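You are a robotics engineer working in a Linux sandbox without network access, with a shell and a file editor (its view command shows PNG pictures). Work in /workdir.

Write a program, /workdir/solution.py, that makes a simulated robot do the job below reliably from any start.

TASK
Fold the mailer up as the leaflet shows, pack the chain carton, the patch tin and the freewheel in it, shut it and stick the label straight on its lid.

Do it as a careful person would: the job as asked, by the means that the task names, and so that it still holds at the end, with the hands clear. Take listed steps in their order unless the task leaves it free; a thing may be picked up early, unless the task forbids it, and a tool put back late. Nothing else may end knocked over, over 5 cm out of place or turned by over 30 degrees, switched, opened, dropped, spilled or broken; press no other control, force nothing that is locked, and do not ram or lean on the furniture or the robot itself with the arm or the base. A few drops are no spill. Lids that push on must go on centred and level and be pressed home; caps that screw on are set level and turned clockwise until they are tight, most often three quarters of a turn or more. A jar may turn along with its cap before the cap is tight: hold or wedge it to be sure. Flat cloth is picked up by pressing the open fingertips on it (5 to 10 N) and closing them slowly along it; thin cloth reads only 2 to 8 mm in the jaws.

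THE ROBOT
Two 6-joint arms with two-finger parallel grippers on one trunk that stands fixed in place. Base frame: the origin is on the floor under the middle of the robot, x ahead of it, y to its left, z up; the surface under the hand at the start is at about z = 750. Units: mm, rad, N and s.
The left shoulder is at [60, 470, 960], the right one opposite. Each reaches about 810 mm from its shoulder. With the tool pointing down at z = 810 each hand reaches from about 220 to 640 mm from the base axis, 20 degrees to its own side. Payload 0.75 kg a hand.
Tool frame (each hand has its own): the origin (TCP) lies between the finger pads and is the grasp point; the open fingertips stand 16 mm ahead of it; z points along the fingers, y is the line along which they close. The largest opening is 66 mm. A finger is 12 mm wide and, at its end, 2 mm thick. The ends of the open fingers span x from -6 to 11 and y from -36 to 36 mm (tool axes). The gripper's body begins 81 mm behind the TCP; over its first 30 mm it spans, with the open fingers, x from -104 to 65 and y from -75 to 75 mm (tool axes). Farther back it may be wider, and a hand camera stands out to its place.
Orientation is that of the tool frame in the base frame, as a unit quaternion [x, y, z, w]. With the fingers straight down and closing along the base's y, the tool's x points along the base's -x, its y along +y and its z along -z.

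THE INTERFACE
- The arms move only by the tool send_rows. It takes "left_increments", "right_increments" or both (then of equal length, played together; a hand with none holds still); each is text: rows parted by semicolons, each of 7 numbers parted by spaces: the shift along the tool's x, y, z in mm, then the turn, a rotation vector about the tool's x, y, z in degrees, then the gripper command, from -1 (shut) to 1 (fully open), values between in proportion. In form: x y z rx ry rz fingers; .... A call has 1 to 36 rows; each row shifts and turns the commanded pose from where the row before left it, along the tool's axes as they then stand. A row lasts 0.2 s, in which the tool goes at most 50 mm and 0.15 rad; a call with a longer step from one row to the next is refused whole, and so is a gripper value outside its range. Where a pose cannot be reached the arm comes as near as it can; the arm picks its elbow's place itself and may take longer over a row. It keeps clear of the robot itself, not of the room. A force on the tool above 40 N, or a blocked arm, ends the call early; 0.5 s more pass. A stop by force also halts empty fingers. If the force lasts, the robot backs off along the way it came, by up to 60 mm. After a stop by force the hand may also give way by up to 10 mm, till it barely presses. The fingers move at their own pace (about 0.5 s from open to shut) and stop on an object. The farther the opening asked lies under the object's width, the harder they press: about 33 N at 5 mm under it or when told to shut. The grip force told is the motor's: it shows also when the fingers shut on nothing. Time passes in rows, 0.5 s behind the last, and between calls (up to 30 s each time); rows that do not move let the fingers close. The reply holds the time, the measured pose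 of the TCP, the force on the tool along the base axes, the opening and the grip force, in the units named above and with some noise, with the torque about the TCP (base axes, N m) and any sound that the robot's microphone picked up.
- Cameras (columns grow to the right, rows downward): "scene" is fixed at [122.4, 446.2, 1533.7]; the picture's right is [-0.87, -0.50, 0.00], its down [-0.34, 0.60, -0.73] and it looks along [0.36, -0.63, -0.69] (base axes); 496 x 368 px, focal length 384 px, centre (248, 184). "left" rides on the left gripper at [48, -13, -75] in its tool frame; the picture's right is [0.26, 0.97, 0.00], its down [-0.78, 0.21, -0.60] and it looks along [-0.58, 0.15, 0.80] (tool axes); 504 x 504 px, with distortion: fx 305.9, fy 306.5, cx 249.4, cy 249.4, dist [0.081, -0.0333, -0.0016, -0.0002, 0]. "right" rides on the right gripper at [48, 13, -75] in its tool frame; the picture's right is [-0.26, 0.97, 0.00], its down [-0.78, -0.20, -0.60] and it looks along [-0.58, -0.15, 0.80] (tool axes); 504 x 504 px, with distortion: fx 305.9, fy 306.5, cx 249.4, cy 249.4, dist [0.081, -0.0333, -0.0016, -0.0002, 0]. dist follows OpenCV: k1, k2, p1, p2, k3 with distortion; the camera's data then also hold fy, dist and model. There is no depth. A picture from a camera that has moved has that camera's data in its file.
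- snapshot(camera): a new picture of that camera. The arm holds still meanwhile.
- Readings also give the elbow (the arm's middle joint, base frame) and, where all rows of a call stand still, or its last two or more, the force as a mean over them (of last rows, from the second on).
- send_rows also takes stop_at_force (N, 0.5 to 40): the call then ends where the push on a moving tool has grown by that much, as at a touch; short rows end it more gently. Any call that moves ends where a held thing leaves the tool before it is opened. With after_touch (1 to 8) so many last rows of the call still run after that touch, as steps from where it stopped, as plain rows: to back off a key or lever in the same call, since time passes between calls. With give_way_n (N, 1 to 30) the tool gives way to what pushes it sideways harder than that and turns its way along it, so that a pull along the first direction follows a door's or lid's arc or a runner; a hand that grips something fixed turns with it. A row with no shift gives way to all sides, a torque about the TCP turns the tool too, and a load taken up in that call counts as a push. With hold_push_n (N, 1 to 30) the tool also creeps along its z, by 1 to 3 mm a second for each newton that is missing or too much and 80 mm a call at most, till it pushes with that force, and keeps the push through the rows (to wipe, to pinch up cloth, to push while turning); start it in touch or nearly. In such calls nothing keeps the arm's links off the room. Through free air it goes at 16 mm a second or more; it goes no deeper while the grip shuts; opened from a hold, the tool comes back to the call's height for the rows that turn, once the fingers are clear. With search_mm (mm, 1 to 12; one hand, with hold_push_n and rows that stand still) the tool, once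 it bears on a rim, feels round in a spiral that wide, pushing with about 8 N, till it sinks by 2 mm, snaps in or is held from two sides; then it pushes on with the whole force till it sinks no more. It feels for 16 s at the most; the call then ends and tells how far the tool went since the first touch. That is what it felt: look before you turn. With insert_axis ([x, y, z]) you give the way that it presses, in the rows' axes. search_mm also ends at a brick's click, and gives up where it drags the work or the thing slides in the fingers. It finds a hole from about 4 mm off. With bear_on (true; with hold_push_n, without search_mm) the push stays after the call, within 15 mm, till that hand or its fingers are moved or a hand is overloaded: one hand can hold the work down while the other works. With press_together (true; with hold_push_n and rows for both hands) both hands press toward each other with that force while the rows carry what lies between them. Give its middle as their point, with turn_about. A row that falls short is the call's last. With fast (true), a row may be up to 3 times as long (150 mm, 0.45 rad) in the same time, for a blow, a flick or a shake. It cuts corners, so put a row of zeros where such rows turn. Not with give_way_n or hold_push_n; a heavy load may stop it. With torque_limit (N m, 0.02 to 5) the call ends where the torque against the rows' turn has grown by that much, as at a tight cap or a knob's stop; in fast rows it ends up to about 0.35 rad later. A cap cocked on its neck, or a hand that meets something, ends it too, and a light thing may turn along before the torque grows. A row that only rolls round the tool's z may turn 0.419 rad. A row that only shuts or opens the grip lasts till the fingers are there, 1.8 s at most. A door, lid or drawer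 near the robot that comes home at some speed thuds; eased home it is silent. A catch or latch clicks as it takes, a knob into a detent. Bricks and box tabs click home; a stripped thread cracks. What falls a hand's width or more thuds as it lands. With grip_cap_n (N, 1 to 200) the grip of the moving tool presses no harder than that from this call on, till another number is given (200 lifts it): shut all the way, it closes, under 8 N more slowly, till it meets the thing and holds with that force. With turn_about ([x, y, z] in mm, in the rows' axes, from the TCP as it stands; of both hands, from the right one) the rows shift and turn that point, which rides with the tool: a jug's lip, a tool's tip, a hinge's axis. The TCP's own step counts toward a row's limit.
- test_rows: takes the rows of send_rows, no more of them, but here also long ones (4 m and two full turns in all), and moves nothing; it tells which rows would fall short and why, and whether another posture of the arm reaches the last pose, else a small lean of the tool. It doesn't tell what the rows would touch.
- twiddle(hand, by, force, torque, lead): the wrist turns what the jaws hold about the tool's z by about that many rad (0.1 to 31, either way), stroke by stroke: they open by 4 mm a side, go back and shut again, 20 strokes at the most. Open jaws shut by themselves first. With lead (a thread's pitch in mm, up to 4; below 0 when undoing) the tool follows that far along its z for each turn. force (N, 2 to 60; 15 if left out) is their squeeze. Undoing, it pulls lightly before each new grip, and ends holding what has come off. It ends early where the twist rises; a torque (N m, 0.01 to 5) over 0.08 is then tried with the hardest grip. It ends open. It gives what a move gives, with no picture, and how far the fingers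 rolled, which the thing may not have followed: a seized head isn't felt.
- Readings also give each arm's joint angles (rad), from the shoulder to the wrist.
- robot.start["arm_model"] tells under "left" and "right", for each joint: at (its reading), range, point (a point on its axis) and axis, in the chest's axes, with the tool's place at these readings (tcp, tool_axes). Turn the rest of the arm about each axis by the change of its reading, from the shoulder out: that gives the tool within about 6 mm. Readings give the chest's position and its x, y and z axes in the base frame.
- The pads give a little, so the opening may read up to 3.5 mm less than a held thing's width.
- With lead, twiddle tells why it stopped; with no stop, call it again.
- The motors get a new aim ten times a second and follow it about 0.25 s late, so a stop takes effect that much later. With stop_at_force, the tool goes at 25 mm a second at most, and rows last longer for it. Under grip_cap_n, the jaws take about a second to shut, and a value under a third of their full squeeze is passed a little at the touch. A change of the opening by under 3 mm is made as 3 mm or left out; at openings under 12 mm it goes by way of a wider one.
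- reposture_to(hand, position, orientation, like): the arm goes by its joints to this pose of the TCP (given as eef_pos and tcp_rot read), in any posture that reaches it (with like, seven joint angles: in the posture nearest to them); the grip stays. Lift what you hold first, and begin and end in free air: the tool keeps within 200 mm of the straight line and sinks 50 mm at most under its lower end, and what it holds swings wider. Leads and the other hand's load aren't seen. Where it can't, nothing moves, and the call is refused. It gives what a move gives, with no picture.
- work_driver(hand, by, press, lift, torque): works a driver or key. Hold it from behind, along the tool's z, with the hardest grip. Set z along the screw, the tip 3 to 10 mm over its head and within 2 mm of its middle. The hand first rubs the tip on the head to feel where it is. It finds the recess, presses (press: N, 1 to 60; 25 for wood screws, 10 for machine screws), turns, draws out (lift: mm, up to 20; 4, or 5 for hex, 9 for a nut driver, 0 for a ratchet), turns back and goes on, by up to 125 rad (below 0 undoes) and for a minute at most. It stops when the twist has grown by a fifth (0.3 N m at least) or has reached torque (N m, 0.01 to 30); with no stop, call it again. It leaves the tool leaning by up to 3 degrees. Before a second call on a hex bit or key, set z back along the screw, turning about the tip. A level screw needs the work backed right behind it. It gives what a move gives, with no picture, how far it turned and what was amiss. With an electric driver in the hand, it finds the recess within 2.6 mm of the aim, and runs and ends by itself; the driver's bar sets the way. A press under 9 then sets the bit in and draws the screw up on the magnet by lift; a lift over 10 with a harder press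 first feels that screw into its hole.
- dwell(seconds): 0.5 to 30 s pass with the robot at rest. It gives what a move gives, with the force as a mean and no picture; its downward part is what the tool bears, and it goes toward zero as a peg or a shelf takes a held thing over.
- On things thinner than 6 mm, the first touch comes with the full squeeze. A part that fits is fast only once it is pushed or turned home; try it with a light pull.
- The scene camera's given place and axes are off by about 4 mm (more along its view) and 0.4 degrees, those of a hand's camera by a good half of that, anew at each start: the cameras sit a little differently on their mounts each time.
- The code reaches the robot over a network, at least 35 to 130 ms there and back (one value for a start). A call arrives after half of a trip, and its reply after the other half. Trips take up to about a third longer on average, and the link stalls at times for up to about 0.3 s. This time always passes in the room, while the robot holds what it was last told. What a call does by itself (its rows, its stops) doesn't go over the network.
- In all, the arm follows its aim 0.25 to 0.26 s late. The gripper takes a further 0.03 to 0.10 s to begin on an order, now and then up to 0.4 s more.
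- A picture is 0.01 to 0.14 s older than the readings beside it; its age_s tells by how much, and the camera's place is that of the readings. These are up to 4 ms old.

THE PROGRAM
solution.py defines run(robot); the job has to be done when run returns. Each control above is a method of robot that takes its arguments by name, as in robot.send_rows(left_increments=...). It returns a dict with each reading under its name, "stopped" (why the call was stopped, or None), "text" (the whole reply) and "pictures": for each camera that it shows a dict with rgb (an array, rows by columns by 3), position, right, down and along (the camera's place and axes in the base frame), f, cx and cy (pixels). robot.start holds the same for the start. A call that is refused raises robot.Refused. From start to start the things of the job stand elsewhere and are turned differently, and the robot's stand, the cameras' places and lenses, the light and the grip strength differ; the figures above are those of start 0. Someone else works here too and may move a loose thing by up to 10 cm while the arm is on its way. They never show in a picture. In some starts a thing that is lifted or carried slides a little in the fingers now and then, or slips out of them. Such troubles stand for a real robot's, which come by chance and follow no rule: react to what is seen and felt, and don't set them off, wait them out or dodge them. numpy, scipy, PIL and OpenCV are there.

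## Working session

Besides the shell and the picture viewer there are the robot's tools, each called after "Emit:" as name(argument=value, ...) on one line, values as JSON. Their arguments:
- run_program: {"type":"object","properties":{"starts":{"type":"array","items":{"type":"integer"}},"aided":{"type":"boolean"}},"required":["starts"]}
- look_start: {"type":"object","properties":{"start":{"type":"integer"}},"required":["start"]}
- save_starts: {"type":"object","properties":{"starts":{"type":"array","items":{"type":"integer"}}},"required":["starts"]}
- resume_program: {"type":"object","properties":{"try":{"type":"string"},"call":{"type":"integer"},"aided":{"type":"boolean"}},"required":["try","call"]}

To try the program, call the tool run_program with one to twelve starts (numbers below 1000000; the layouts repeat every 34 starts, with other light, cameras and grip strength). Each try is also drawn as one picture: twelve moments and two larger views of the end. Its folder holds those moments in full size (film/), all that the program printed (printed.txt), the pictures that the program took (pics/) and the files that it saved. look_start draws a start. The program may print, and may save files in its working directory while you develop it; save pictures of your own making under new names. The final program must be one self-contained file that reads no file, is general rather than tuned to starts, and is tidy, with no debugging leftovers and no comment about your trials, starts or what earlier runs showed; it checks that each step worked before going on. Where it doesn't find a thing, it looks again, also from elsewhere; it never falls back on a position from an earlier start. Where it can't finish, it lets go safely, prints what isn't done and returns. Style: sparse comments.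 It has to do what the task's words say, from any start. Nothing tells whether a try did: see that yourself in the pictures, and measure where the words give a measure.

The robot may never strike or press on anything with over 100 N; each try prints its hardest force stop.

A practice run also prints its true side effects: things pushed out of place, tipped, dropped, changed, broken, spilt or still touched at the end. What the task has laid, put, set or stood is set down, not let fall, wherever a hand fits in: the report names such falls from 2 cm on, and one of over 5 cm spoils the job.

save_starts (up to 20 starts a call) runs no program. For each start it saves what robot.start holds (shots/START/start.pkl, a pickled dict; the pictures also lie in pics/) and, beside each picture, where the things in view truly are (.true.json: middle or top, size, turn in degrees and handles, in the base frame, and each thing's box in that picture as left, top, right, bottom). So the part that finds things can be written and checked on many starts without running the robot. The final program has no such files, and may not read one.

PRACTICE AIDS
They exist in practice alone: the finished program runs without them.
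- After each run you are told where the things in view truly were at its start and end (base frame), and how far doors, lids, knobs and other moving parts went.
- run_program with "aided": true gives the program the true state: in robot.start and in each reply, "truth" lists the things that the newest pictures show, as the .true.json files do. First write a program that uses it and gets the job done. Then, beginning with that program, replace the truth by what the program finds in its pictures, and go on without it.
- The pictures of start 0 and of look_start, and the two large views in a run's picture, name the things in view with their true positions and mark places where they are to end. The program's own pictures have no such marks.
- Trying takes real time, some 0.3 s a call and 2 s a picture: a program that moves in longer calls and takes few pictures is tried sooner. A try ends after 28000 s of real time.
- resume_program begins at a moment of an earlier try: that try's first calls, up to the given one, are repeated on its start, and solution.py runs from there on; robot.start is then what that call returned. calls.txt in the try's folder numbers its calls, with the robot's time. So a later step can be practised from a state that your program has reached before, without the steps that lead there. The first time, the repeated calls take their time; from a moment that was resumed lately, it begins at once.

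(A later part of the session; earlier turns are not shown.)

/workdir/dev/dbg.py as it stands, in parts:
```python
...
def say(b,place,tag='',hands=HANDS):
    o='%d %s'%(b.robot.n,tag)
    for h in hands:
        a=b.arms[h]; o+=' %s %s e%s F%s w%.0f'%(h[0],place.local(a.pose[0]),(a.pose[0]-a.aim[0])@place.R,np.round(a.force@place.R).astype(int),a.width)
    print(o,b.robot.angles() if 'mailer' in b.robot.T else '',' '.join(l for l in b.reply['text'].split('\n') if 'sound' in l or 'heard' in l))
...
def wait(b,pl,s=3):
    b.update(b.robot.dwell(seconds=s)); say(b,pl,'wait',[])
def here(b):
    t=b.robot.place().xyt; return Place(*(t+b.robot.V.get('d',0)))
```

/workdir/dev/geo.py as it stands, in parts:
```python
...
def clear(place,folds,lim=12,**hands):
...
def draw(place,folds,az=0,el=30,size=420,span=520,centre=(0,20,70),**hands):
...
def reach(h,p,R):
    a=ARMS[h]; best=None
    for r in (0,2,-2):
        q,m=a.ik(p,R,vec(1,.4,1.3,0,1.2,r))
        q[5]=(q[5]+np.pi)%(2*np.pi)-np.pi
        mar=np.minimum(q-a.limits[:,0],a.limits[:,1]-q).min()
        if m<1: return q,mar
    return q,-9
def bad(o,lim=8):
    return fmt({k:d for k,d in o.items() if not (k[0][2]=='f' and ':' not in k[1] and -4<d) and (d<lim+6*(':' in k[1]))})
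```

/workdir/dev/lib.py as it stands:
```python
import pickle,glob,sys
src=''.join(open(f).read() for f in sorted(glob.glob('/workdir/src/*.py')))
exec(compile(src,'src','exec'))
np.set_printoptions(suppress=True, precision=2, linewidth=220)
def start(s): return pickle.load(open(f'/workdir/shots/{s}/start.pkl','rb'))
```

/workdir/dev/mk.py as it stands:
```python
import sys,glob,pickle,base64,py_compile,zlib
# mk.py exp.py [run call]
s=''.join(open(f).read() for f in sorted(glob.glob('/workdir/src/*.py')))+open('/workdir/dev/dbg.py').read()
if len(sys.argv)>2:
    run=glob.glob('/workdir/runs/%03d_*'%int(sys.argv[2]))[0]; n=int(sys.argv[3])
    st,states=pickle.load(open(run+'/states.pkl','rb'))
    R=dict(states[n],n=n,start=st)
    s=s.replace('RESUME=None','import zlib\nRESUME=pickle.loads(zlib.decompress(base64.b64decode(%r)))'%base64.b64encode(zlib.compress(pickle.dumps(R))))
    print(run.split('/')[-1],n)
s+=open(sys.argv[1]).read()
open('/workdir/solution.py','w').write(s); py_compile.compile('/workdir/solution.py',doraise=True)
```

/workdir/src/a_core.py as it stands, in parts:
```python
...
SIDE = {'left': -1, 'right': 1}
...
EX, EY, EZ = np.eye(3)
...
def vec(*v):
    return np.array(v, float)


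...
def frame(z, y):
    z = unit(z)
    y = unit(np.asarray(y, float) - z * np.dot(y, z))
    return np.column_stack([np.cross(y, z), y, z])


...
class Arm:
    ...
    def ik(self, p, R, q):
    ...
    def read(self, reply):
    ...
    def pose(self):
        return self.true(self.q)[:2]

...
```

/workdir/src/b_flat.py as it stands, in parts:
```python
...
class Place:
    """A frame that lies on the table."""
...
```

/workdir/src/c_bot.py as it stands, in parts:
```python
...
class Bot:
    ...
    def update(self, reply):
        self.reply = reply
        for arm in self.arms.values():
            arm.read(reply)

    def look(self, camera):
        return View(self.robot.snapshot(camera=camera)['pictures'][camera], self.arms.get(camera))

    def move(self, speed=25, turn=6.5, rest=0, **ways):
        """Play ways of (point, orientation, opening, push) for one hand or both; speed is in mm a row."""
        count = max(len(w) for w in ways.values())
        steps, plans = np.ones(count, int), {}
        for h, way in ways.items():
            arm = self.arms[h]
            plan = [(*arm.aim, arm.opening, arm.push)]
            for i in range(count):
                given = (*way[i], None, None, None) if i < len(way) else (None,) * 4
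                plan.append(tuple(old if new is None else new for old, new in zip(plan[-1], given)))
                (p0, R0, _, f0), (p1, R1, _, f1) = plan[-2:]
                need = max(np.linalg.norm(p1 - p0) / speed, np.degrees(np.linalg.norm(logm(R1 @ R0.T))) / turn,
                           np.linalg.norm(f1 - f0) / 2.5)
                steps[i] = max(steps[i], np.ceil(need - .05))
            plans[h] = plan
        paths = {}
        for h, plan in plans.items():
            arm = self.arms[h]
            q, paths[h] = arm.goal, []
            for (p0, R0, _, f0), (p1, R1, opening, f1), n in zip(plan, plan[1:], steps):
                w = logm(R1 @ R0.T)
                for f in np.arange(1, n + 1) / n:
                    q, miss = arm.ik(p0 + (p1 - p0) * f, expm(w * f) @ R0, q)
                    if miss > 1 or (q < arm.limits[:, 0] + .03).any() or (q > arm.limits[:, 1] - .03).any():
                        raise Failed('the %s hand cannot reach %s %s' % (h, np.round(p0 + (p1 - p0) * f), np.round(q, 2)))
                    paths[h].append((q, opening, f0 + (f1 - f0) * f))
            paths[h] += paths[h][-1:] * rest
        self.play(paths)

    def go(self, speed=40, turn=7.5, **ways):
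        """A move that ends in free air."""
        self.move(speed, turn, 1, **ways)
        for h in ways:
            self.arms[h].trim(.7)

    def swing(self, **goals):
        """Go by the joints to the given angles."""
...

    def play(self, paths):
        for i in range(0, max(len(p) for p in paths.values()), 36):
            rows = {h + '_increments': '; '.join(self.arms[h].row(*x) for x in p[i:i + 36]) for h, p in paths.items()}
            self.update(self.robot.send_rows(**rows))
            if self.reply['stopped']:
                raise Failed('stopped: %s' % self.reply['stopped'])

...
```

```bash
cd /workdir && for r in 020 021; do echo == $r; sed -n '/^@guarded/,$p' runs/${r}_start19/solution.py | tail -22 | cut -c1-220; cat runs/${r}_start19/printed.txt | cut -c1-200; done 2>&1 | tail -60
```

```text
diag (0, 0.6) (array([ 239., -100.,  750.]), "e robot's body")
diag (0, 1) (array([ 242., -100.,  750.]), "e robot's body")
diag (-0.2, 0.3) (array([ 219., -100.,  750.]), "e robot's body")
d405slab (0, 0) (array([ 400., -150.,  850.]), ' the shoulder)')
d405slab (0.2, 0) (array([ 406., -150.,  850.]), ' the shoulder)')
d405slab (0.4, 0) (array([ 412., -150.,  850.]), ' the shoulder)')
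d405slab (0, 0.3) (array([ 207., -100.,  750.]), "e robot's body")
d405slab (0, 0.6) (array([ 443., -100.,  750.]), ' the shoulder)')
d405slab (0, 1) (array([ 380., -150.,  850.]), ' the shoulder)')
d405slab (-0.2, 0.3) (array([ 196., -100.,  750.]), "e robot's body")
rail z (array([ 235., -100.,  760.]), "e robot's body")
rail z (array([ 234., -100.,  770.]), "e robot's body")
rail z (array([ 231., -100.,  780.]), "e robot's body")
rail z (array([ 226., -100.,  790.]), "e robot's body")
rail z (array([ 218., -100.,  810.]), "e robot's body")
rail z (array([ 200., -100.,  830.]), "e robot's body")
rail z free
rail open (array([ 222., -100.,  800.]), "e robot's body")
down (array([ 120., -150.,  832.]), "e robot's body")
== 021
    b.go(left=[(p+40*EZ,lean('left',p,30),0)])
    b.move(left=[(p+2*EZ,),(None,None,None,-6*EZ)],speed=8); say(b,pl,'hold',['left'])
    RR=frame(D(-.15,0,-1),D(0,-1,0)); off=-33*RR[:,1]   # trailing finger at +y
    def T(v,z): return W(50,v,z)+off
    b.go(right=[(T(-128,50),RR,66)]); b.go(right=[(T(-128,10),)]); say(b,pl,'',['right'])
    b.move(right=[(T(-128,0),),(T(-119,0),None,None,D(0,0,-1)),(None,None,None,D(0,2,-1))],speed=3); say(b,pl,'push',['right'])
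    for a in (10,20,30,40):
        a=np.radians(a); r=63
        b.move(right=[(T(-56.5-r*np.cos(a),r*np.sin(a)),None,None,D(0,2*np.cos(a),-2*np.sin(a)))],speed=3); say(b,pl,'up',['right'])
    b.move(right=[(None,None,None,0*EZ),(T(-128,40),)],speed=5); say(b,pl,'off',['right'])
    wait(b,pl,10)
    rest=robot.T['mailer front wall']['now']
    for top in (60,90,110,130):
        a=np.radians(rest); dz=-10
        def P(a,r=63): a=np.radians(a); return T(-56.5-r*np.cos(a),r*np.sin(a)-10)
        b.move(right=[(P(rest)+D(0,-10,0),)],speed=8)
        way=[(P(a),None,None,D(0,1.5*(a<70),0)) for a in np.linspace(rest,top,8)]
        b.move(right=way,speed=5); say(b,pl,'to %d'%top,['right'])
        b.move(right=[(P(a)+D(0,-6,0),None,None,0*EZ) for a in np.linspace(top,top-35,4)],speed=8); say(b,pl,'off',[])
        rest=robot.T['mailer front wall']['now']
    wait(b,pl,30)
    b.look('scene')
51 hold l [-64.7  25.2   5.4] e[0.3 0.2 0.4] F[-4 -3  8] w0 [356 -32 751 y-91 t0]  
55  r [ 51.2 -94.9  13.1] e[1.2 0.1 3.1] F[-2  1  3] w66 [356 -32 751 y-91 t0]  
57 push r [ 48.3 -84.9   3.6] e[-1.8  1.1  3.6] F[ 4 -3  4] w66 [356 -32 751 y-91 t0]  
59 up r [ 48.1 -81.4  11.6] e[-1.9  4.1  0.7] F[ 0 -1 -6] w66 [356 -32 751 y-91 t0]  
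61 up r [ 49.4 -78.5  23.1] e[-0.6  4.2  1.6] F[-3  2 -5] w66 [356 -32 751 y-91 t0]  
63 up r [ 49.7 -75.   31.9] e[-0.3  3.1  0.4] F[ 0 -1 -6] w66 [356 -32 751 y-91 t0]  
65 up r [ 50.  -69.4  39.6] e[ 0.   2.3 -0.9] F[ 0  0 -6] w66 [356 -32 751 y-91 t0]  
67 off r [ 50.  -94.5  40. ] e[-0.   0.5  0. ] F[-8  5 -3] w66 [356 -32 751 y-91 t0]  
68 wait [356 -32 751 y-91 t0]  
72 to 60 r [ 50.2 -51.4  45.5] e[0.2 3.6 0.9] F[ 0  0 -6] w66 [357 -31 751 y-91 t0]  
74 off [357 -31 751 y-91 t0]  
78 to 90 r [ 47.6 -23.5  56. ] e[-2.4  0.   3. ] F[ 7 -6  2] w66 [358 -31 751 y-91 t0]  
80 off [358 -31 751 y-91 t0]  
84 to 110 r [48.9 -2.5 51.4] e[-1.1 -0.5  2.2] F[ 8 -6  1] w66 [358 -31 751 y-91 t0]  
86 off [358 -31 751 y-91 t0]  
92 to 130 r [40.3 15.9 50.7] e[-9.7 -1.1 12.4] F[ 8 -9  9] w66 [358 -31 751 y-91 t0]  
94 off [358 -31 751 y-91 t0]  
95 wait [358 -31 751 y-91 t0]  
```

```bash
cd /workdir && cat dev/e10.py | cut -c1-220; cat runs/022_start19/printed.txt | cut -c1-200
```

```text
@guarded
def run(b,robot,V):
    pl=Place(*V['pl'])
    p=vec(270,130,900)
    b.go(left=[(p,lean('left',p,45),66)]); 
    v=b.look('left'); c,C=v.pose; a=unit(C[:,2]*[1,1,0]); T=c+a*260; T[2]=c[2]-70
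    print(c,C[:,2],T)
    for roll,w in ((0,66),(90,66),(90,0),(0,0),(-90,0)):
        try: b.go(right=[(T,frame(-EZ,np.cross(EZ,a))@rot(EZ,roll),w)]); b.go(right=[(T,)])
        except Failed as e: print(e); continue
        b.look('left')
    b.swing(left=[PARK],right=[PARK])
    b.swing(right=[(1.43,0.1,1.7,-0.4,1.1,2.82)]); b.look('right'); print(len(robot.fresh))
    b.swing(right=[PARK]); print(robot.n)
53 press l [-136.3   16.2    4.8] e[-1.3 -3.8  0.8] F[-1  1 11] w0 r [124.6  20.    5.6] e[-0.4 -0.   1.6] F[ 1  3 10] w0 [355 -31 751 y-91 t0]  
55 drag l [-134.7   13.8    4.5] e[ 0.3 -6.2  0.5] F[ -7 -10  10] w0 r [122.9  16.8   5.4] e[-2.1 -3.2  1.4] F[ 6 -8 10] w0 [378 -31 752 y-91 t0]  
READY 59
63 hold l [-64.   23.9   5.5] e[ 1.  -1.1  0.5] F[-6 -6 10] w0 [380 -32 751 y-91 t0]  
67  r [ 51.6 -95.4  12.7] e[ 0.9 -0.1 -1.1] F[0 0 3] w66 [381 -32 751 y-91 t0]  
69 push r [ 50.3 -84.3   5.7] e[-0.5  1.9  1.9] F[ 8 -5  2] w66 [381 -32 751 y-91 t0]  
71 up r [ 49.8 -82.3  15.9] e[-0.9  3.4  1.2] F[ 0  0 -6] w66 [381 -32 751 y-90 t0]  
73 up r [ 51.4 -80.3  26.3] e[0.6 2.6 1. ] F[-1 -1 -6] w66 [381 -32 751 y-90 t0]  
75 up r [ 51.3 -75.5  34.8] e[ 0.6  2.8 -0.5] F[-1 -1 -6] w66 [381 -32 751 y-90 t0]  
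77 up r [ 52.5 -69.2  43.6] e[ 1.8  2.8 -0.7] F[ 0  0 -6] w66 [381 -32 751 y-90 t0]  
79 off r [ 51.5 -93.3  43.6] e[ 0.7  1.9 -0.2] F[-8  5 -4] w66 [381 -32 751 y-90 t0]  
80 wait [381 -32 751 y-91 t0]  
```

```bash
cd /workdir && cat > dev/e14.py <<'EOF'
def ang(robot,n): return robot.T['mailer '+n]['now']
def lift(b,robot,edge,inw,r,R,off,w,N,name,steps=(3,6,6,9,13,18,24,32)):
    pl=here(b); D=lambda *d: pl.R@vec(*d); e=pl(edge); n=D(*inw)
    b.go(right=[(None,None,w),(e-9*n+off+45*EZ,R,w)]); b.go(right=[(e-9*n+off+10*EZ,)])
    b.move(right=[(e-7*n+off,),(None,None,None,-3*EZ)],speed=3)
    b.move(right=[(e+off,None,None,(N+2)*n-3*EZ)],speed=3)
    b.move(right=[(None,None,None,N*n)],speed=3); say(b,pl,name,['right'])
    o=''; last=0
    for z in steps:
        d=r-np.sqrt(r*r-z*z)
        if z==last: b.update(robot.dwell(seconds=5))
        else: b.move(right=[(e+off+z*EZ+d*n,None,None,N*n*(1-.5*z/r))],speed=2)
        a=b.arms['right']; m=a.pose[0]-e-off; last=z
        o+=' z%.1f d%.1f h%.1f N%.0f F%.0f|'%(m[2],m@n,r*np.sin(np.radians(ang(robot,name))),-a.force@n,-a.force[2])
        if m[2]>7 and ang(robot,name)<1: break
    print(o)
    top=ang(robot,name)
    b.move(right=[(None,None,None,0*EZ),(e-14*n+off+z*EZ,),(e-14*n+off+50*EZ,)],speed=8); say(b,pl,'off from %.0f'%top,[])
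    return ang(robot,name)
@guarded
def run(b,robot,V):
    pl=here(b)
    W=lambda *p: pl(p); D=lambda *d: pl.R@vec(*d)
    p=W(-42,0,5)
    b.go(left=[(p+40*EZ,frame(D(.75,0,-1),D(0,1,0)),0)])
    b.move(left=[(p+2*EZ,),(None,None,None,-22*EZ)],speed=8); say(b,pl,'hold',['left'])
    R=frame(D(-.02,0,-1),D(-1,0,0))
    lift(b,robot,(144.5,-82,0),(-1,0,0),52,R,0*EZ,0,6,'right front ear')
    R=frame(D(-.16,0,-1),D(-1,0,0))
    lift(b,robot,(142.5,82,0),(-1,0,0),52,R,R[:,1]*33,66,6,'right back ear')
    R=frame(D(-.25,0.12,-1),D(0,1,0))
    b.go(right=[(W(150,0,100),)])
    q,_=b.arms['right'].ik(W(60,-90,90),R,vec(1,.5,1.8,0,.5,2.5)); b.swing(right=[q])
    lift(b,robot,(40,-119.3,1.2),(0,1,0),63,R,R[:,1]*33,66,6,'front wall')
    wait(b,pl,10)
EOF
python3 dev/mk.py dev/e14.py 22 59
```

```text
022_start19 59
```

Emit:
resume_program(try="022_start19", call=59, aided=true)

```text
start 19: the program ran to its end; ended at 193 s after 74 calls; force stops 0; side effects: spares box is still touched; picture: runs/026_start19/film.png
truly, at the start (base frame, mm): mailer middle [372.0, -137.0, 751.0], turned -95.0 degrees; chain carton middle [560.0, 206.0, 759.0], turned 68.0 degrees; mailer inside top [376.0, -137.0, 753.0], turned -95.0 degrees; patch tin middle [429.0, 210.0, 758.0], turned 79.0 degrees; freewheel middle [348.0, 291.0, 758.0], turned 173.0 degrees; mailer left inner wall middle [390.0, 56.0, 751.0], turned to 0.0 degrees (shut 90.0, open 0.0); mailer left wall top middle [387.0, 22.0, 751.0], turned to 0.0 degrees (shut 90.0, open 0.0); mailer left outer wall middle [383.0, -13.0, 751.0], turned to -0.0 degrees (shut 90.0, open 0.0); mailer left front ear middle [296.0, -14.0, 751.0], turned to -0.0 degrees (shut 90.0, open 0.0); mailer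 front wall middle [284.0, -129.0, 751.0], turned to 0.0 degrees (shut 90.0, open 0.0); mailer right front ear middle [275.0, -243.0, 751.0], turned to -0.0 degrees (shut 90.0, open 0.0); mailer left back ear middle [469.0, -31.0, 751.0], turned to 0.0 degrees (shut 90.0, open 0.0); mailer right outer wall middle [360.0, -261.0, 751.0], turned to -0.0 degrees (shut 90.0, open 0.0); mailer back wall middle [460.0, -145.0, 751.0], turned to -0.0 degrees (shut 90.0, open 0.0); mailer right wall top middle [357.0, -296.0, 751.0], turned to 0.0 degrees (shut 90.0, open 0.0); mailer right back ear middle [447.0, -260.0, 751.0], turned to 0.0 degrees (shut 90.0, open 0.0)
truly, at the end (base frame, mm): mailer middle [381.0, -29.0, 751.0], turned -90.0 degrees; chain carton middle [560.0, 206.0, 759.0], turned 68.0 degrees; mailer inside top [385.0, -29.0, 753.0], turned -90.0 degrees; patch tin middle [436.0, 231.0, 758.0], turned 73.0 degrees; freewheel middle [348.0, 291.0, 758.0], turned 173.0 degrees; label middle [484.0, -493.0, 825.0], turned -111.0 degrees; mailer left outer wall middle [380.0, 96.0, 751.0], turned to 0.0 degrees (shut 90.0, open 0.0); mailer front wall middle [293.0, -29.0, 751.0], turned to 0.0 degrees (shut 90.0, open 0.0); mailer right front ear middle [294.0, -144.0, 752.0], turned to 0.0 degrees (shut 90.0, open 0.0); mailer back wall middle [469.0, -29.0, 751.0], turned to 0.0 degrees (shut 90.0, open 0.0); mailer left front ear middle [294.0, 86.0, 752.0], turned to 0.0 degrees (shut 90.0, open 0.0); mailer left back ear middle [467.0, 86.0, 752.0], turned to 0.0 degrees (shut 90.0, open 0.0); mailer left wall top middle [380.0, 131.0, 752.0], turned to 0.3 degrees (shut 90.0, open 0.0); mailer right outer wall middle [381.0, -154.0, 752.0],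 turned to 0.2 degrees (shut 90.0, open 0.0); mailer left inner wall middle [380.0, 165.0, 752.0], turned to 0.1 degrees (shut 90.0, open 0.0); mailer right wall top middle [381.0, -189.0, 752.0], turned to 0.3 degrees (shut 90.0, open 0.0)
truly, parts that move: mailer left inner wall turns from 90 (shut) to 0 (open) degrees: 0 at the start, 0 to 0.1 on the way, 0.1 at the end; mailer left wall top turns from 90 (shut) to 0 (open) degrees: 0 at the start, 0 to 0.3 on the way, 0.3 at the end; mailer left outer wall turns from 90 (shut) to 0 (open) degrees: -0 at the start, -0 to -0 on the way, 0 at the end; mailer left front ear turns from 90 (shut) to 0 (open) degrees: -0 at the start, -0 to -0 on the way, 0 at the end; mailer front wall turns from 90 (shut) to 0 (open) degrees: 0 at the start, 0 to 0.1 on the way, 0 at the end; mailer right front ear turns from 90 (shut) to 0 (open) degrees: -0 at the start, -0 to 7.3 on the way, 0 at the end; mailer left back ear turns from 90 (shut) to 0 (open) degrees: 0 at the start, 0 to 0 on the way, 0 at the end; mailer right outer wall turns from 90 (shut) to 0 (open) degrees: -0 at the start, -0 to 0.2 on the way, 0.2 at the end
63 hold l [-40.7   0.2   5.4] e[ 1.3  0.2 -1.6] F[ 4  4 17] w0 [379 -30 751 y-91 t0]  
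73 right front ear r [144.6 -84.    1. ] e[ 0.1 -2.   1. ] F[13 -6  5] w0 [379 -30 751 y-91 t0]  
 z1.0 d0.1 h0.2 N4 F7| z4.5 d0.4 h3.6 N5 F6| z6.1 d1.2 h4.8 N6 F0| z8.2 d1.3 h6.6 N6 F7| z16.2 d6.3 h-0.0 N0 F6|
84 off from -0 [379 -30 751 y-91 t0]  
94 right back ear r [108.2  83.5   7.3] e[-1.7  1.5  2.1] F[12 -4  6] w66 [379 -30 751 y-91 t0]  
 z2.6 d2.1 h0.9 N8 F5| z3.9 d2.5 h2.2 N6 F6| z6.2 d3.3 h4.4 N5 F5| z8.2 d3.4 h6.4 N3 F5| z12.1 d3.7 h10.2 N5 F5| z18.1 d5.2 h15.8 N3 F5| z25.2 d14.8 h2.1 N0 F5| z33.8 d19.5 h2.1 N-1 F5|
111 off from 2 [380 -29 751 y-90 t0] RBE2 
125 front wall r [ 40.7 -85.7   5.6] e[-0.8  0.8  0.7] F[  8 -10   3] w66 [380 -29 751 y-90 t0]  
 z1.2 d1.1 h0.0 N4 F5| z6.6 d6.8 h0.0 N-1 F5| z8.5 d8.3 h0.0 N-1 F4|
132 off from 0 [381 -29 751 y-90 t0]  
133 wait [381 -29 751 y-90 t0]
```

```bash
cd /workdir && python3 - <<'EOF'
s=open('src/c_bot.py').read()
s=s.replace("def move(self, speed=25, turn=6.5, rest=0, **ways):","def move(self, speed=25, turn=6.5, rest=0, options=None, **ways):")
s=s.replace("            paths[h] += paths[h][-1:] * rest\n        self.play(paths)","            paths[h] += paths[h][-1:] * rest\n        self.play(paths, options)")
s=s.replace("def play(self, paths):","def play(self, paths, options=None):").replace("self.robot.send_rows(**rows))","self.robot.send_rows(**rows, **(options or {})))")
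open('src/c_bot.py','w').write(s)
EOF
cat > dev/e15.py <<'EOF'
def ang(robot,n): return robot.T['mailer '+n]['now']
def lift(b,robot,edge,inw,r,R,N,name,steps=(0,1,2,4,7,10,14,18,23,28,34,40)):
    pl=here(b); D=lambda *d: pl.R@vec(*d); e=pl(edge); n=D(*inw); s=np.sign(R[:,1]@n); off=s*33*R[:,1]-4*n
    b.go(right=[(None,None,66),(e+off+45*EZ,R,66)]); b.go(right=[(e+off+10*EZ,)])
    b.move(right=[(e+off-1*EZ,),(None,None,None,-4*EZ)],speed=3)
    a=b.arms['right']
    def show():
        p,Q=a.pose; m=p-s*Q[:,1]*a.width/2-e
        return ' z%.1f d%.1f h%.1f w%.0f|'%(m[2],m@n,r*np.sin(np.radians(ang(robot,name))),a.width)
    o=name+show()
    b.move(right=[(None,None,0,-2*EZ)],rest=5,options=dict(grip_cap_n=N)); o+=show()
    try:
      for z in steps:
        d=r-np.sqrt(r*r-z*z)
        b.move(right=[(e+off+z*EZ+d*n,None,None,0*EZ)],speed=2); o+=show()
        if a.width<25: break
    except Failed as x: o+=str(x)
    print(o)
    top=ang(robot,name)
    b.move(right=[(None,None,66),(e-14*n+off+z*EZ,),(e-14*n+off+50*EZ,)],speed=8); say(b,pl,'off from %.0f'%top,[])
    return ang(robot,name)
@guarded
def run(b,robot,V):
    pl=here(b)
    W=lambda *p: pl(p); D=lambda *d: pl.R@vec(*d)
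    p=W(-42,0,5)
    b.go(left=[(p+40*EZ,frame(D(.75,0,-1),D(0,1,0)),0)])
    b.move(left=[(p+2*EZ,),(None,None,None,-18*EZ)],speed=8); say(b,pl,'hold',['left'])
    R=frame(D(-.16,0,-1),D(-1,0,0))
    lift(b,robot,(142.5,82,0),(-1,0,0),52,R,2,'right back ear')
    lift(b,robot,(142.5,-82,0),(-1,0,0),52,R,5,'right front ear')
    R=frame(D(-.25,0.16,-1),D(0,1,0))
    b.go(right=[(W(150,0,100),)])
    q,_=b.arms['right'].ik(W(60,-90,90),R,vec(1,.5,1.8,0,.5,2.5)); b.swing(right=[q])
    lift(b,robot,(40,-119.3,1.2),(0,1,0),63,R,3,'front wall')
    wait(b,pl,10)
EOF
python3 dev/mk.py dev/e15.py 22 59
```

```text
022_start19 59
```

Emit:
resume_program(try="022_start19", call=59, aided=true)

```text
start 19: the program ran to its end; ended at 191 s after 87 calls; force stops 0; side effects: spares box is still touched; picture: runs/027_start19/film.png
truly, at the start (base frame, mm): mailer middle [372.0, -137.0, 751.0], turned -95.0 degrees; chain carton middle [560.0, 206.0, 759.0], turned 68.0 degrees; mailer inside top [376.0, -137.0, 753.0], turned -95.0 degrees; patch tin middle [429.0, 210.0, 758.0], turned 79.0 degrees; freewheel middle [348.0, 291.0, 758.0], turned 173.0 degrees; mailer left inner wall middle [390.0, 56.0, 751.0], turned to 0.0 degrees (shut 90.0, open 0.0); mailer left wall top middle [387.0, 22.0, 751.0], turned to 0.0 degrees (shut 90.0, open 0.0); mailer left outer wall middle [383.0, -13.0, 751.0], turned to -0.0 degrees (shut 90.0, open 0.0); mailer left front ear middle [296.0, -14.0, 751.0], turned to -0.0 degrees (shut 90.0, open 0.0); mailer front wall middle [284.0, -129.0, 751.0], turned to 0.0 degrees (shut 90.0, open 0.0); mailer right front ear middle [275.0, -243.0, 751.0], turned to -0.0 degrees (shut 90.0, open 0.0);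 mailer left back ear middle [469.0, -31.0, 751.0], turned to 0.0 degrees (shut 90.0, open 0.0); mailer right outer wall middle [360.0, -261.0, 751.0], turned to -0.0 degrees (shut 90.0, open 0.0); mailer back wall middle [460.0, -145.0, 751.0], turned to -0.0 degrees (shut 90.0, open 0.0); mailer right wall top middle [357.0, -296.0, 751.0], turned to 0.0 degrees (shut 90.0, open 0.0); mailer right back ear middle [447.0, -260.0, 751.0], turned to 0.0 degrees (shut 90.0, open 0.0)
truly, at the end (base frame, mm): mailer middle [383.0, -28.0, 751.0], turned -88.0 degrees; chain carton middle [560.0, 206.0, 759.0], turned 68.0 degrees; mailer inside top [387.0, -28.0, 753.0], turned -88.0 degrees; patch tin middle [436.0, 232.0, 758.0], turned 73.0 degrees; freewheel middle [348.0, 291.0, 758.0], turned 173.0 degrees; label middle [484.0, -493.0, 825.0], turned -111.0 degrees; mailer left outer wall middle [380.0, 97.0, 751.0], turned to 0.0 degrees (shut 90.0, open 0.0); mailer front wall middle [296.0, -30.0, 751.0], turned to 0.0 degrees (shut 90.0, open 0.0); mailer right front ear middle [300.0, -145.0, 754.0], turned to 5.3 degrees (shut 90.0, open 0.0); mailer back wall middle [471.0, -25.0, 752.0], turned to 0.0 degrees (shut 90.0, open 0.0); mailer left front ear middle [293.0, 85.0, 752.0], turned to 0.0 degrees (shut 90.0, open 0.0); mailer left back ear middle [467.0, 89.0, 752.0], turned to 0.2 degrees (shut 90.0, open 0.0); mailer left wall top middle [379.0, 132.0, 752.0], turned to 0.2 degrees (shut 90.0, open 0.0); mailer left inner wall middle [378.0, 166.0, 752.0], turned to 0.1 degrees (shut 90.0, open 0.0); mailer right outer wall middle [387.0, -153.0, 752.0], turned to 0.2 degrees (shut 90.0, open 0.0); mailer right wall top middle [388.0, -188.0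, 752.0], turned to 0.2 degrees (shut 90.0, open 0.0)
truly, parts that move: mailer left inner wall turns from 90 (shut) to 0 (open) degrees: 0 at the start, 0 to 0.1 on the way, 0.1 at the end; mailer left wall top turns from 90 (shut) to 0 (open) degrees: 0 at the start, 0 to 0.3 on the way, 0.2 at the end; mailer left outer wall turns from 90 (shut) to 0 (open) degrees: -0 at the start, -0 to 0.1 on the way, 0 at the end; mailer left front ear turns from 90 (shut) to 0 (open) degrees: -0 at the start, -0 to -0 on the way, 0 at the end; mailer front wall turns from 90 (shut) to 0 (open) degrees: 0 at the start, 0 to 0.5 on the way, 0 at the end; mailer right front ear turns from 90 (shut) to 0 (open) degrees: -0 at the start, -0 to 20.8 on the way, 5.3 at the end; mailer left back ear turns from 90 (shut) to 0 (open) degrees: 0 at the start, 0 to 0.2 on the way, 0.2 at the end; mailer right outer wall turns from 90 (shut) to 0 (open) degrees: -0 at the start, -0 to 0.2 on the way, 0.2 at the end
63 hold l [-40.9  -0.4   5.5] e[ 1.1 -0.4 -1.5] F[ 4  4 14] w0 [379 -30 751 y-91 t0]  
right back ear z1.9 d-3.5 h0.1 w66| z1.9 d-3.2 h0.1 w60| z2.8 d0.9 h0.2 w50| z3.0 d1.7 h0.5 w45| z3.6 d2.4 h1.1 w42| z3.8 d2.5 h1.3 w42| z5.8 d2.7 h3.2 w42| z8.9 d3.1 h6.3 w42| z16.3 d13.5 h-0.0 w31| z23.8 d32.1 h0.0 w0|
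89 off from 0 [380 -30 751 y-90 t0]  
right front ear z0.9 d-4.2 h0.0 w66| z0.9 d-3.9 h0.0 w63| z0.9 d-3.5 h0.0 w61| z1.5 d0.8 h0.5 w52| z1.6 d1.2 h0.5 w50| z2.0 d1.1 h1.0 w46| z3.1 d1.7 h2.0 w45| z5.9 d2.0 h4.7 w45| z8.8 d2.4 h7.6 w45| z12.8 d3.1 h11.7 w45| z19.5 d5.1 h18.3 w45| z30.6 d25.6 h4.7 w29| z39.7 d43.9 h4.8 w0|
121 off from 5 [380 -29 751 y-90 t0] RFE5 
front wall z0.6 d-4.3 h0.0 w66| z0.7 d-2.5 h0.0 w54| z1.3 d0.9 h0.0 w46| z1.7 d3.3 h0.0 w37| z1.8 d3.4 h0.0 w37| z2.0 d4.9 h0.1 w34| z9.1 d20.9 h0.0 w12|
145 off from 0 [383 -28 751 y-88 t0] RFE5 
146 wait [383 -28 751 y-88 t0] RFE5
```

```bash
cd /workdir && python3 - <<'EOF'
s=open('dev/e15.py').read()
s=s.replace("steps=(0,1,2,4,7,10,14,18,23,28,34,40)","steps=(0,2,4)+tuple(np.arange(5,40,1.5))")
s=s.replace("speed=2); o+=show()","speed=.75); o+=show()\n        if z in (2,11,17,23): b.look('right')")
s=s.replace("if a.width<25: break","if a.width<25 or z>8 and ang(robot,name)<1: break")
s=s.replace("return ' z%.1f d%.1f h%.1f w%.0f|'%(m[2],m@n,r*np.sin(np.radians(ang(robot,name))),a.width)","h=r*np.sin(np.radians(ang(robot,name))); return ' %.1f %.1f %.1f w%.0f F%.0f,%.0f|'%(h,m[2]-h,m@n-r+np.sqrt(r*r-h*h),a.width,-a.force@n,-a.force[2])")
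s=s.replace("R,2,'right back ear')","R,3,'right back ear')")
s=s.replace("    lift(b,robot,(142.5,-82,0),(-1,0,0),52,R,5,'right front ear')\n","    lift(b,robot,(142.5,-82,0),(-1,0,0),52,R,1,'right front ear')\n    return\n")
open('dev/e16.py','w').write(s)
EOF
python3 dev/mk.py dev/e16.py 22 59
```

```text
022_start19 59
```

Emit:
resume_program(try="022_start19", call=59, aided=true)

```text
start 19: the program ran to its end; ended at 168 s after 80 calls; force stops 0; side effects: spares box is still touched; picture: runs/028_start19/film.png
truly, at the start (base frame, mm): mailer middle [372.0, -137.0, 751.0], turned -95.0 degrees; chain carton middle [560.0, 206.0, 759.0], turned 68.0 degrees; mailer inside top [376.0, -137.0, 753.0], turned -95.0 degrees; patch tin middle [429.0, 210.0, 758.0], turned 79.0 degrees; freewheel middle [348.0, 291.0, 758.0], turned 173.0 degrees; mailer left inner wall middle [390.0, 56.0, 751.0], turned to 0.0 degrees (shut 90.0, open 0.0); mailer left wall top middle [387.0, 22.0, 751.0], turned to 0.0 degrees (shut 90.0, open 0.0); mailer left outer wall middle [383.0, -13.0, 751.0], turned to -0.0 degrees (shut 90.0, open 0.0); mailer left front ear middle [296.0, -14.0, 751.0], turned to -0.0 degrees (shut 90.0, open 0.0); mailer front wall middle [284.0, -129.0, 751.0], turned to 0.0 degrees (shut 90.0, open 0.0); mailer right front ear middle [275.0, -243.0, 751.0], turned to -0.0 degrees (shut 90.0, open 0.0); mailer left back ear middle [469.0, -31.0, 751.0], turned to 0.0 degrees (shut 90.0, open 0.0); mailer right outer wall middle [360.0, -261.0, 751.0], turned to -0.0 degrees (shut 90.0, open 0.0); mailer back wall middle [460.0, -145.0, 751.0], turned to -0.0 degrees (shut 90.0, open 0.0); mailer right wall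 top middle [357.0, -296.0, 751.0], turned to 0.0 degrees (shut 90.0, open 0.0); mailer right back ear middle [447.0, -260.0, 751.0], turned to 0.0 degrees (shut 90.0, open 0.0)
truly, at the end (base frame, mm): mailer middle [381.0, -27.0, 751.0], turned -90.0 degrees; chain carton middle [560.0, 206.0, 759.0], turned 68.0 degrees; mailer inside top [385.0, -27.0, 753.0], turned -90.0 degrees; patch tin middle [436.0, 233.0, 758.0], turned 73.0 degrees; freewheel middle [348.0, 291.0, 758.0], turned 173.0 degrees; label middle [484.0, -493.0, 825.0], turned -111.0 degrees; mailer right front ear middle [295.0, -142.0, 752.0], turned to 0.9 degrees (shut 90.0, open 0.0); mailer left outer wall middle [381.0, 98.0, 752.0], turned to 0.2 degrees (shut 90.0, open 0.0); mailer front wall middle [294.0, -27.0, 752.0], turned to 0.2 degrees (shut 90.0, open 0.0); mailer right outer wall middle [381.0, -152.0, 752.0], turned to 0.2 degrees (shut 90.0, open 0.0); mailer back wall middle [469.0, -27.0, 751.0], turned to 0.0 degrees (shut 90.0, open 0.0); mailer right wall top middle [381.0, -187.0, 752.0], turned to 0.3 degrees (shut 90.0, open 0.0); mailer left front ear middle [295.0, 88.0, 752.0], turned to 0.1 degrees (shut 90.0, open 0.0); mailer left back ear middle [468.0, 88.0, 752.0], turned to 0.2 degrees (shut 90.0, open 0.0); mailer left wall top middle [381.0, 133.0, 752.0], turned to 0.3 degrees (shut 90.0, open 0.0); mailer right inner wall middle [381.0, -221.0, 752.0], turned to -0.0 degrees (shut 90.0, open 0.0)
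truly, parts that move: mailer left inner wall turns from 90 (shut) to 0 (open) degrees: 0 at the start, 0 to 0.1 on the way, 0.1 at the end; mailer left wall top turns from 90 (shut) to 0 (open) degrees: 0 at the start, 0 to 0.3 on the way, 0.3 at the end; mailer left outer wall turns from 90 (shut) to 0 (open) degrees: -0 at the start, -0 to 0.2 on the way, 0.2 at the end; mailer left front ear turns from 90 (shut) to 0 (open) degrees: -0 at the start, -0 to 0.1 on the way, 0.1 at the end; mailer front wall turns from 90 (shut) to 0 (open) degrees: 0 at the start, 0 to 0.2 on the way, 0.2 at the end; mailer right front ear turns from 90 (shut) to 0 (open) degrees: -0 at the start, -0 to 3.7 on the way, 0.9 at the end; mailer left back ear turns from 90 (shut) to 0 (open) degrees: 0 at the start, 0 to 0.2 on the way, 0.2 at the end; mailer right outer wall turns from 90 (shut) to 0 (open) degrees: -0 at the start, -0 to 0.2 on the way, 0.2 at the end
63 hold l [-40.8  -0.3   5.5] e[ 1.2 -0.3 -1.5] F[ 5  2 14] w0 [379 -30 751 y-91 t0]  
right back ear 0.1 1.9 -3.8 w65 F2,-10| 0.1 1.9 -0.6 w49 F4,-10| 0.2 2.2 1.5 w43 F4,0| 0.4 1.9 1.9 w40 F-1,5| 1.5 1.9 2.4 w36 F5,6| 2.1 1.9 2.4 w36 F4,5| 5.3 1.9 2.7 w36 F-0,5| 6.2 2.1 2.9 w36 F4,6| 8.0 2.3 3.8 w36 F2,5| 9.4 2.2 4.1 w36 F-1,5| 11.2 2.3 4.0 w36 F2,5| 11.7 2.2 4.5 w36 F4,6| 13.5 2.2 4.3 w33 F5,6| 15.0 2.6 4.7 w33 F3,6| 15.7 2.2 4.8 w33 F5,5| 19.1 2.2 4.9 w33 F3,5| 20.8 2.3 5.0 w33 F5,4| 22.0 2.3 5.1 w33 F5,5| 6.9 23.5 25.1 w17 F-4,4|
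111 off from 8 [381 -28 751 y-89 t0] RBE8 
right front ear 0.0 0.9 -5.4 w66 F2,-20| 0.0 1.0 -5.1 w64 F8,-13| 0.0 1.0 -3.6 w61 F3,0| 0.3 1.4 0.3 w50 F0,5| 1.5 1.5 0.6 w48 F0,6| 1.6 1.5 0.6 w47 F2,6| 2.7 1.5 0.6 w47 F6,6| 3.4 1.3 1.2 w46 F5,5| 2.8 3.6 2.7 w41 F7,6| 0.8 11.6 12.7 w32 F-1,6|
139 off from 1 [381 -27 751 y-90 t0]
```

```bash
cd /workdir && ls runs/028_start19/pics/*.png && python3 - <<'EOF'
import cv2,glob,numpy as np
fs=sorted(glob.glob('/workdir/runs/028_start19/pics/*right.png'))[:4]
ims=[cv2.resize((255*(cv2.imread(f)[130:330,110:390]/255.)**.6).astype(np.uint8),None,fx=2.2,fy=2.2,interpolation=cv2.INTER_CUBIC) for f in fs]
cv2.imwrite('/workdir/tmp/m.png',np.vstack([np.hstack(ims[:2]),np.hstack(ims[2:])]))
EOF
```

```text
runs/028_start19/pics/102_right.png
runs/028_start19/pics/116_right.png
runs/028_start19/pics/126_right.png
runs/028_start19/pics/135_right.png
runs/028_start19/pics/154_right.png
runs/028_start19/pics/168_right.png
```

View /workdir/tmp/m.png

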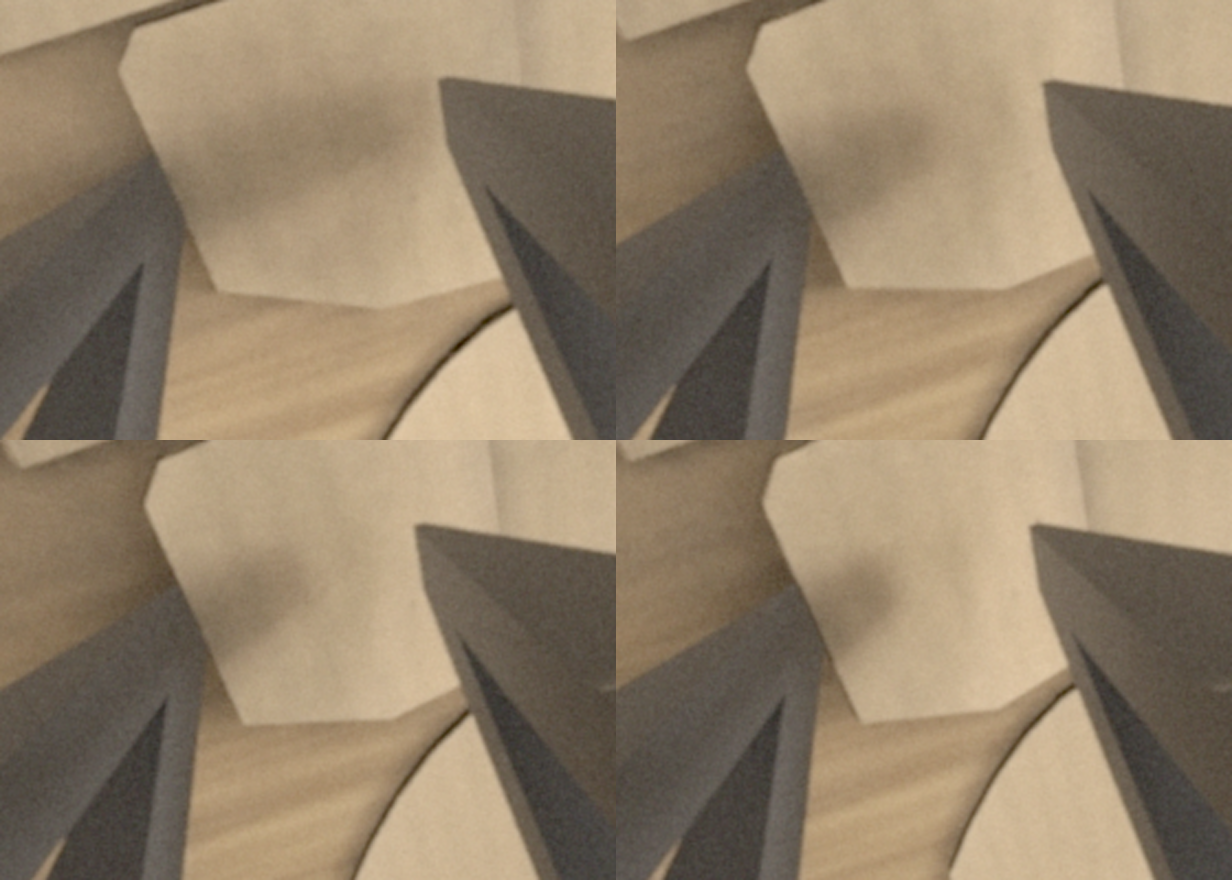

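```bash
cd /workdir && cat > tmp/a.py <<'EOF'
exec(open('/workdir/dev/geo.py').read())
pl=Place(378,-31,-np.pi/2); W=lambda *p: pl(p); D=lambda *d: pl.R@vec(*d)
def stroke(t,a,u=80,r=48):
    f=np.clip((a-25)/60,0,1); tilt=np.radians(57-12*f); yaw=np.radians(25*f)
    z=vec(-np.sin(tilt)*np.cos(yaw),-t*np.sin(tilt)*np.sin(yaw),-np.cos(tilt))
    R=frame(D(*z),D(0,t*(.5*f if t>0 else 0),1))
    c,s=np.cos(np.radians(a)),np.sin(np.radians(a)); back=1.3+4.7*s
    return W(u,t*(56.5+r*c+back*s),1.3+r*s-back*c)+33*R[:,1],R,66
p=W(-42,0,5); L=(p,frame(D(.75,0.15,-1),D(-1,0,0)),0); print(L[1][:,0]@pl.R,reach('left',*L[:2]))
ims=[]
for t,n in((1,'back'),(-1,'front')):
  for a in (5,20,40,60,90,108):
    R=stroke(t,a); F={n:a,'right %s ear'%n:np.interp(a,[30,80],[28,5])}
    if t<0: F.update(back=90,lid=-25)
    else: F['lid']=-np.interp(a,[60,108],[0,45])
    print(n,a,reach('right',*R[:2]),bad(clear(pl,F,left=L,right=R)))
    if a in(108,): ims+=[draw(pl,F,az,el,left=L,right=R) for az,el in((90,5),(20,40))]
cv2.imwrite('/workdir/tmp/m.png',np.vstack([np.hstack(ims[:2]),np.hstack(ims[2:])]))
EOF
python3 tmp/a.py
```

```text
[ 0.   -0.99 -0.15] (array([ 0.84,  0.71,  1.69,  1.11,  0.35, -0.2 ]), np.float64(0.5087171379553842))
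back 5 (array([ 0.43,  0.84,  1.54,  1.41,  0.88, -0.62]), np.float64(0.38219060439317776)) r:f-|right back ear -7 r:f-|back -5
back 20 (array([ 0.43,  0.81,  1.56,  1.4 ,  0.88, -0.6 ]), np.float64(0.4131060434147714)) r:f-|right back ear -10 r:f-|back -6
back 40 (array([ 0.44,  0.8 ,  1.47,  1.22,  0.95, -0.33]), np.float64(0.41807303282427954)) r:f-|right back ear -12 r:f-|back -6 r:rail|table 0
back 60 (array([ 0.45,  0.82,  1.36,  1.04,  1.06, -0.02]), np.float64(0.402333429048238)) r:rail|right wing -14 r:f+|lid -12 r:f+|right wing -10 r:f-|right back ear -9 r:f-|back -6 r:rail|flap 1 l:d405|left wing 2 r:rail|lid 6
back 90 (array([0.49, 0.83, 1.26, 0.87, 1.17, 0.33]), np.float64(0.38894499006971395)) l:d405|left wing -31 r:f+|lid -18 r:rail|right wing -17 r:rail|flap -14 r:f+|flap -9 r:f-|right wing -4 r:rail|lid -4 l:d405|lid 7 r:body|right wing 7
back 108 (array([0.5 , 0.79, 1.35, 0.89, 1.14, 0.3 ]), np.float64(0.430007653384914)) l:d405|left wing -31 r:f+|lid -14 r:rail|right wing -13 r:f+|flap -10 r:rail|flap -9 l:mount|left wing -8 r:f-|right wing -7 r:rail|lid -1 l:d405|lid 7
front 5 (array([ 0.73,  0.54,  2.3 ,  2.11,  0.82, -1.27]), np.float64(0.6779010723373916)) l:d405|left wing -34 r:f-|right front ear -7 r:f-|front -5 l:d405|lid 7 l:mount|left wing 7
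front 20 (array([ 0.73,  0.5 ,  2.31,  2.08,  0.8 , -1.23]), np.float64(0.7168440773176024)) l:d405|left wing -34 r:f-|right front ear -10 r:f-|front -6 l:d405|lid 7 l:mount|left wing 7
front 40 (array([ 0.77,  0.42,  2.32,  2.17,  0.67, -1.17]), np.float64(0.7827763288771905)) l:d405|left wing -34 r:f-|right front ear -12 r:f-|front -5 l:cam|front 0 l:d405|lid 7 l:mount|left wing 7
front 60 (array([ 0.83,  0.35,  2.31,  2.28,  0.49, -1.1 ]), np.float64(0.7786996709459886)) l:d405|left wing -34 r:f-|right front ear -8 l:d405|lid 7 l:mount|left wing 7
front 90 (array([ 0.86,  0.32,  2.24,  2.33,  0.27, -0.98]), np.float64(0.7207645749973923)) l:d405|left wing -34 l:cam|left front ear -3 l:cam|front 0 l:d405|lid 7 l:mount|left wing 7
front 108 (array([ 0.83,  0.34,  2.2 ,  2.21,  0.27, -0.88]), np.float64(0.8451671571775989)) l:d405|left wing -34 l:d405|lid 7 l:mount|left wing 7 l:rail|left front ear 8
```

View /workdir/tmp/m.png

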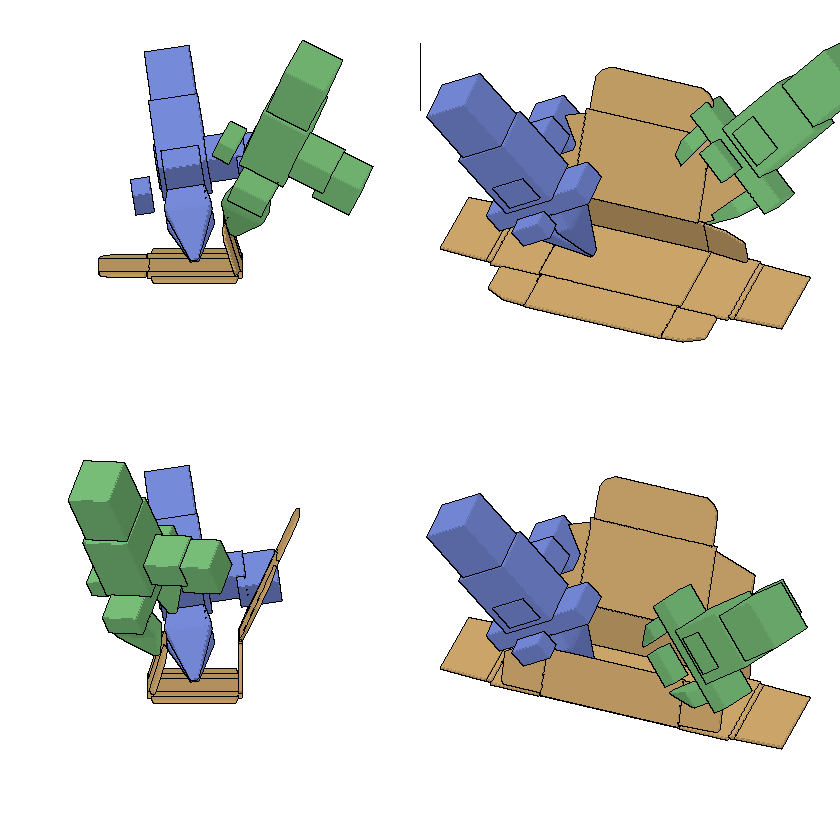

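```bash
cd /workdir && cat >> dev/dbg.py <<'EOF'
def ang(robot,n): return robot.T['mailer '+n]['now']
def sd(x): return np.sin(np.radians(x))
def cd(x): return np.cos(np.radians(x))
def pry(b,h,edge,inw,r,cap=4,top=42):
    pl=here(b); e=pl(edge); n=pl.R@vec(*inw); R=frame(.15*n-EZ,n*SIDE[h]); off=29*R[:,1]*SIDE[h]-4*n
    b.go(**{h:[(None,None,58),(e+off+45*EZ,R),(e+off+10*EZ,)]})
    b.move(**{h:[(e+off-1*EZ,),(None,None,None,-4*EZ)]},speed=4)
    b.move(**{h:[(None,None,0,-2*EZ+3*n)]},rest=5,options=dict(grip_cap_n=cap))
    way=[(e+off,None,None,1.5*cap*n)]+[(e+off+r*sd(a)*EZ+r*(1-cd(a))*n,) for a in np.linspace(7,top,6)]
    try: b.move(**{h:way},speed=2.5)
    except Failed as x: print(x)
    say(b,pl,'pried',[h])
    b.move(**{h:[(None,None,66,0*EZ),(e+off-8*n+50*EZ,)]},speed=10,options=dict(grip_cap_n=200)); say(b,pl,'off',[])
EOF
cat > dev/e17.py <<'EOF'
def stroke(pl,t,a,u=80,r=46,dz=0):
    D=lambda *d: pl.R@vec(*d)
    f=np.clip((a-25)/60,0,1)*(t<0); tilt=56-11*f; yaw=25*f
    z=vec(-sd(tilt)*cd(yaw),-t*sd(tilt)*sd(yaw),-cd(tilt))
    R=frame(D(*z),EZ); back=3+4.7*sd(a)
    return pl((u,t*(56.5+r*cd(a)+back*sd(a)),dz+max(1.7,1.3+r*sd(a)-back*cd(a))))+33*R[:,1],R,66
@guarded
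def run(b,robot,V):
    pl=here(b)
    W=lambda *p: pl(p); D=lambda *d: pl.R@vec(*d)
    p=W(-40,0,5)
    b.go(left=[(p+40*EZ,frame(D(.75,0.1,-1),D(1,0,0)),0)])
    b.move(left=[(p+2*EZ,),(None,None,None,-18*EZ)],speed=8); say(b,pl,'hold',['left'])
    for t,n in ((1,'back'),(-1,'front')):
        for i in range(3):
            pry(b,'right',(142.5,82*t,0),(-1,0,0),52)
            if ang(robot,'right %s ear'%n)>6: break
        pl=here(b)
        b.go(right=[stroke(pl,t,0,155,40,50),stroke(pl,t,0,155,40,10)])
        b.move(right=[stroke(pl,t,0,152,40,-1),(None,None,None,-2*EZ)],speed=4); say(b,pl,'down',['right'])
        b.move(right=[stroke(pl,t,0,120,40)+(D(-2,0,-1),),stroke(pl,t,0,96,42)+(D(-3,0,0),)],speed=5); say(b,pl,'in',['right'])
        b.move(right=[stroke(pl,t,10,90,44),stroke(pl,t,20,82)+(0*EZ,)],speed=4); say(b,pl,'20',['right'])
        b.move(right=[stroke(pl,t,a) for a in (30,42)],speed=5); say(b,pl,'42',['right'])
        if t>0:
            b.go(right=[stroke(pl,t,20),stroke(pl,t,20,170),stroke(pl,t,20,170,46,80)],speed=15); say(b,pl,'out',[])
            continue
        a0=42
        for top in (70,90,108):
            b.move(right=[stroke(pl,t,a) for a in np.linspace(a0,top,5)],speed=6); say(b,pl,'to %d'%top,['right'])
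            a0=top-35
            b.move(right=[stroke(pl,t,a) for a in np.linspace(top,a0,4)],speed=8); say(b,pl,'off',['right'])
        b.go(right=[stroke(pl,t,a0,170),stroke(pl,t,a0,170,46,60)])
    wait(b,pl,30)
EOF
python3 dev/mk.py dev/e17.py 22 59
```

```text
022_start19 59
```

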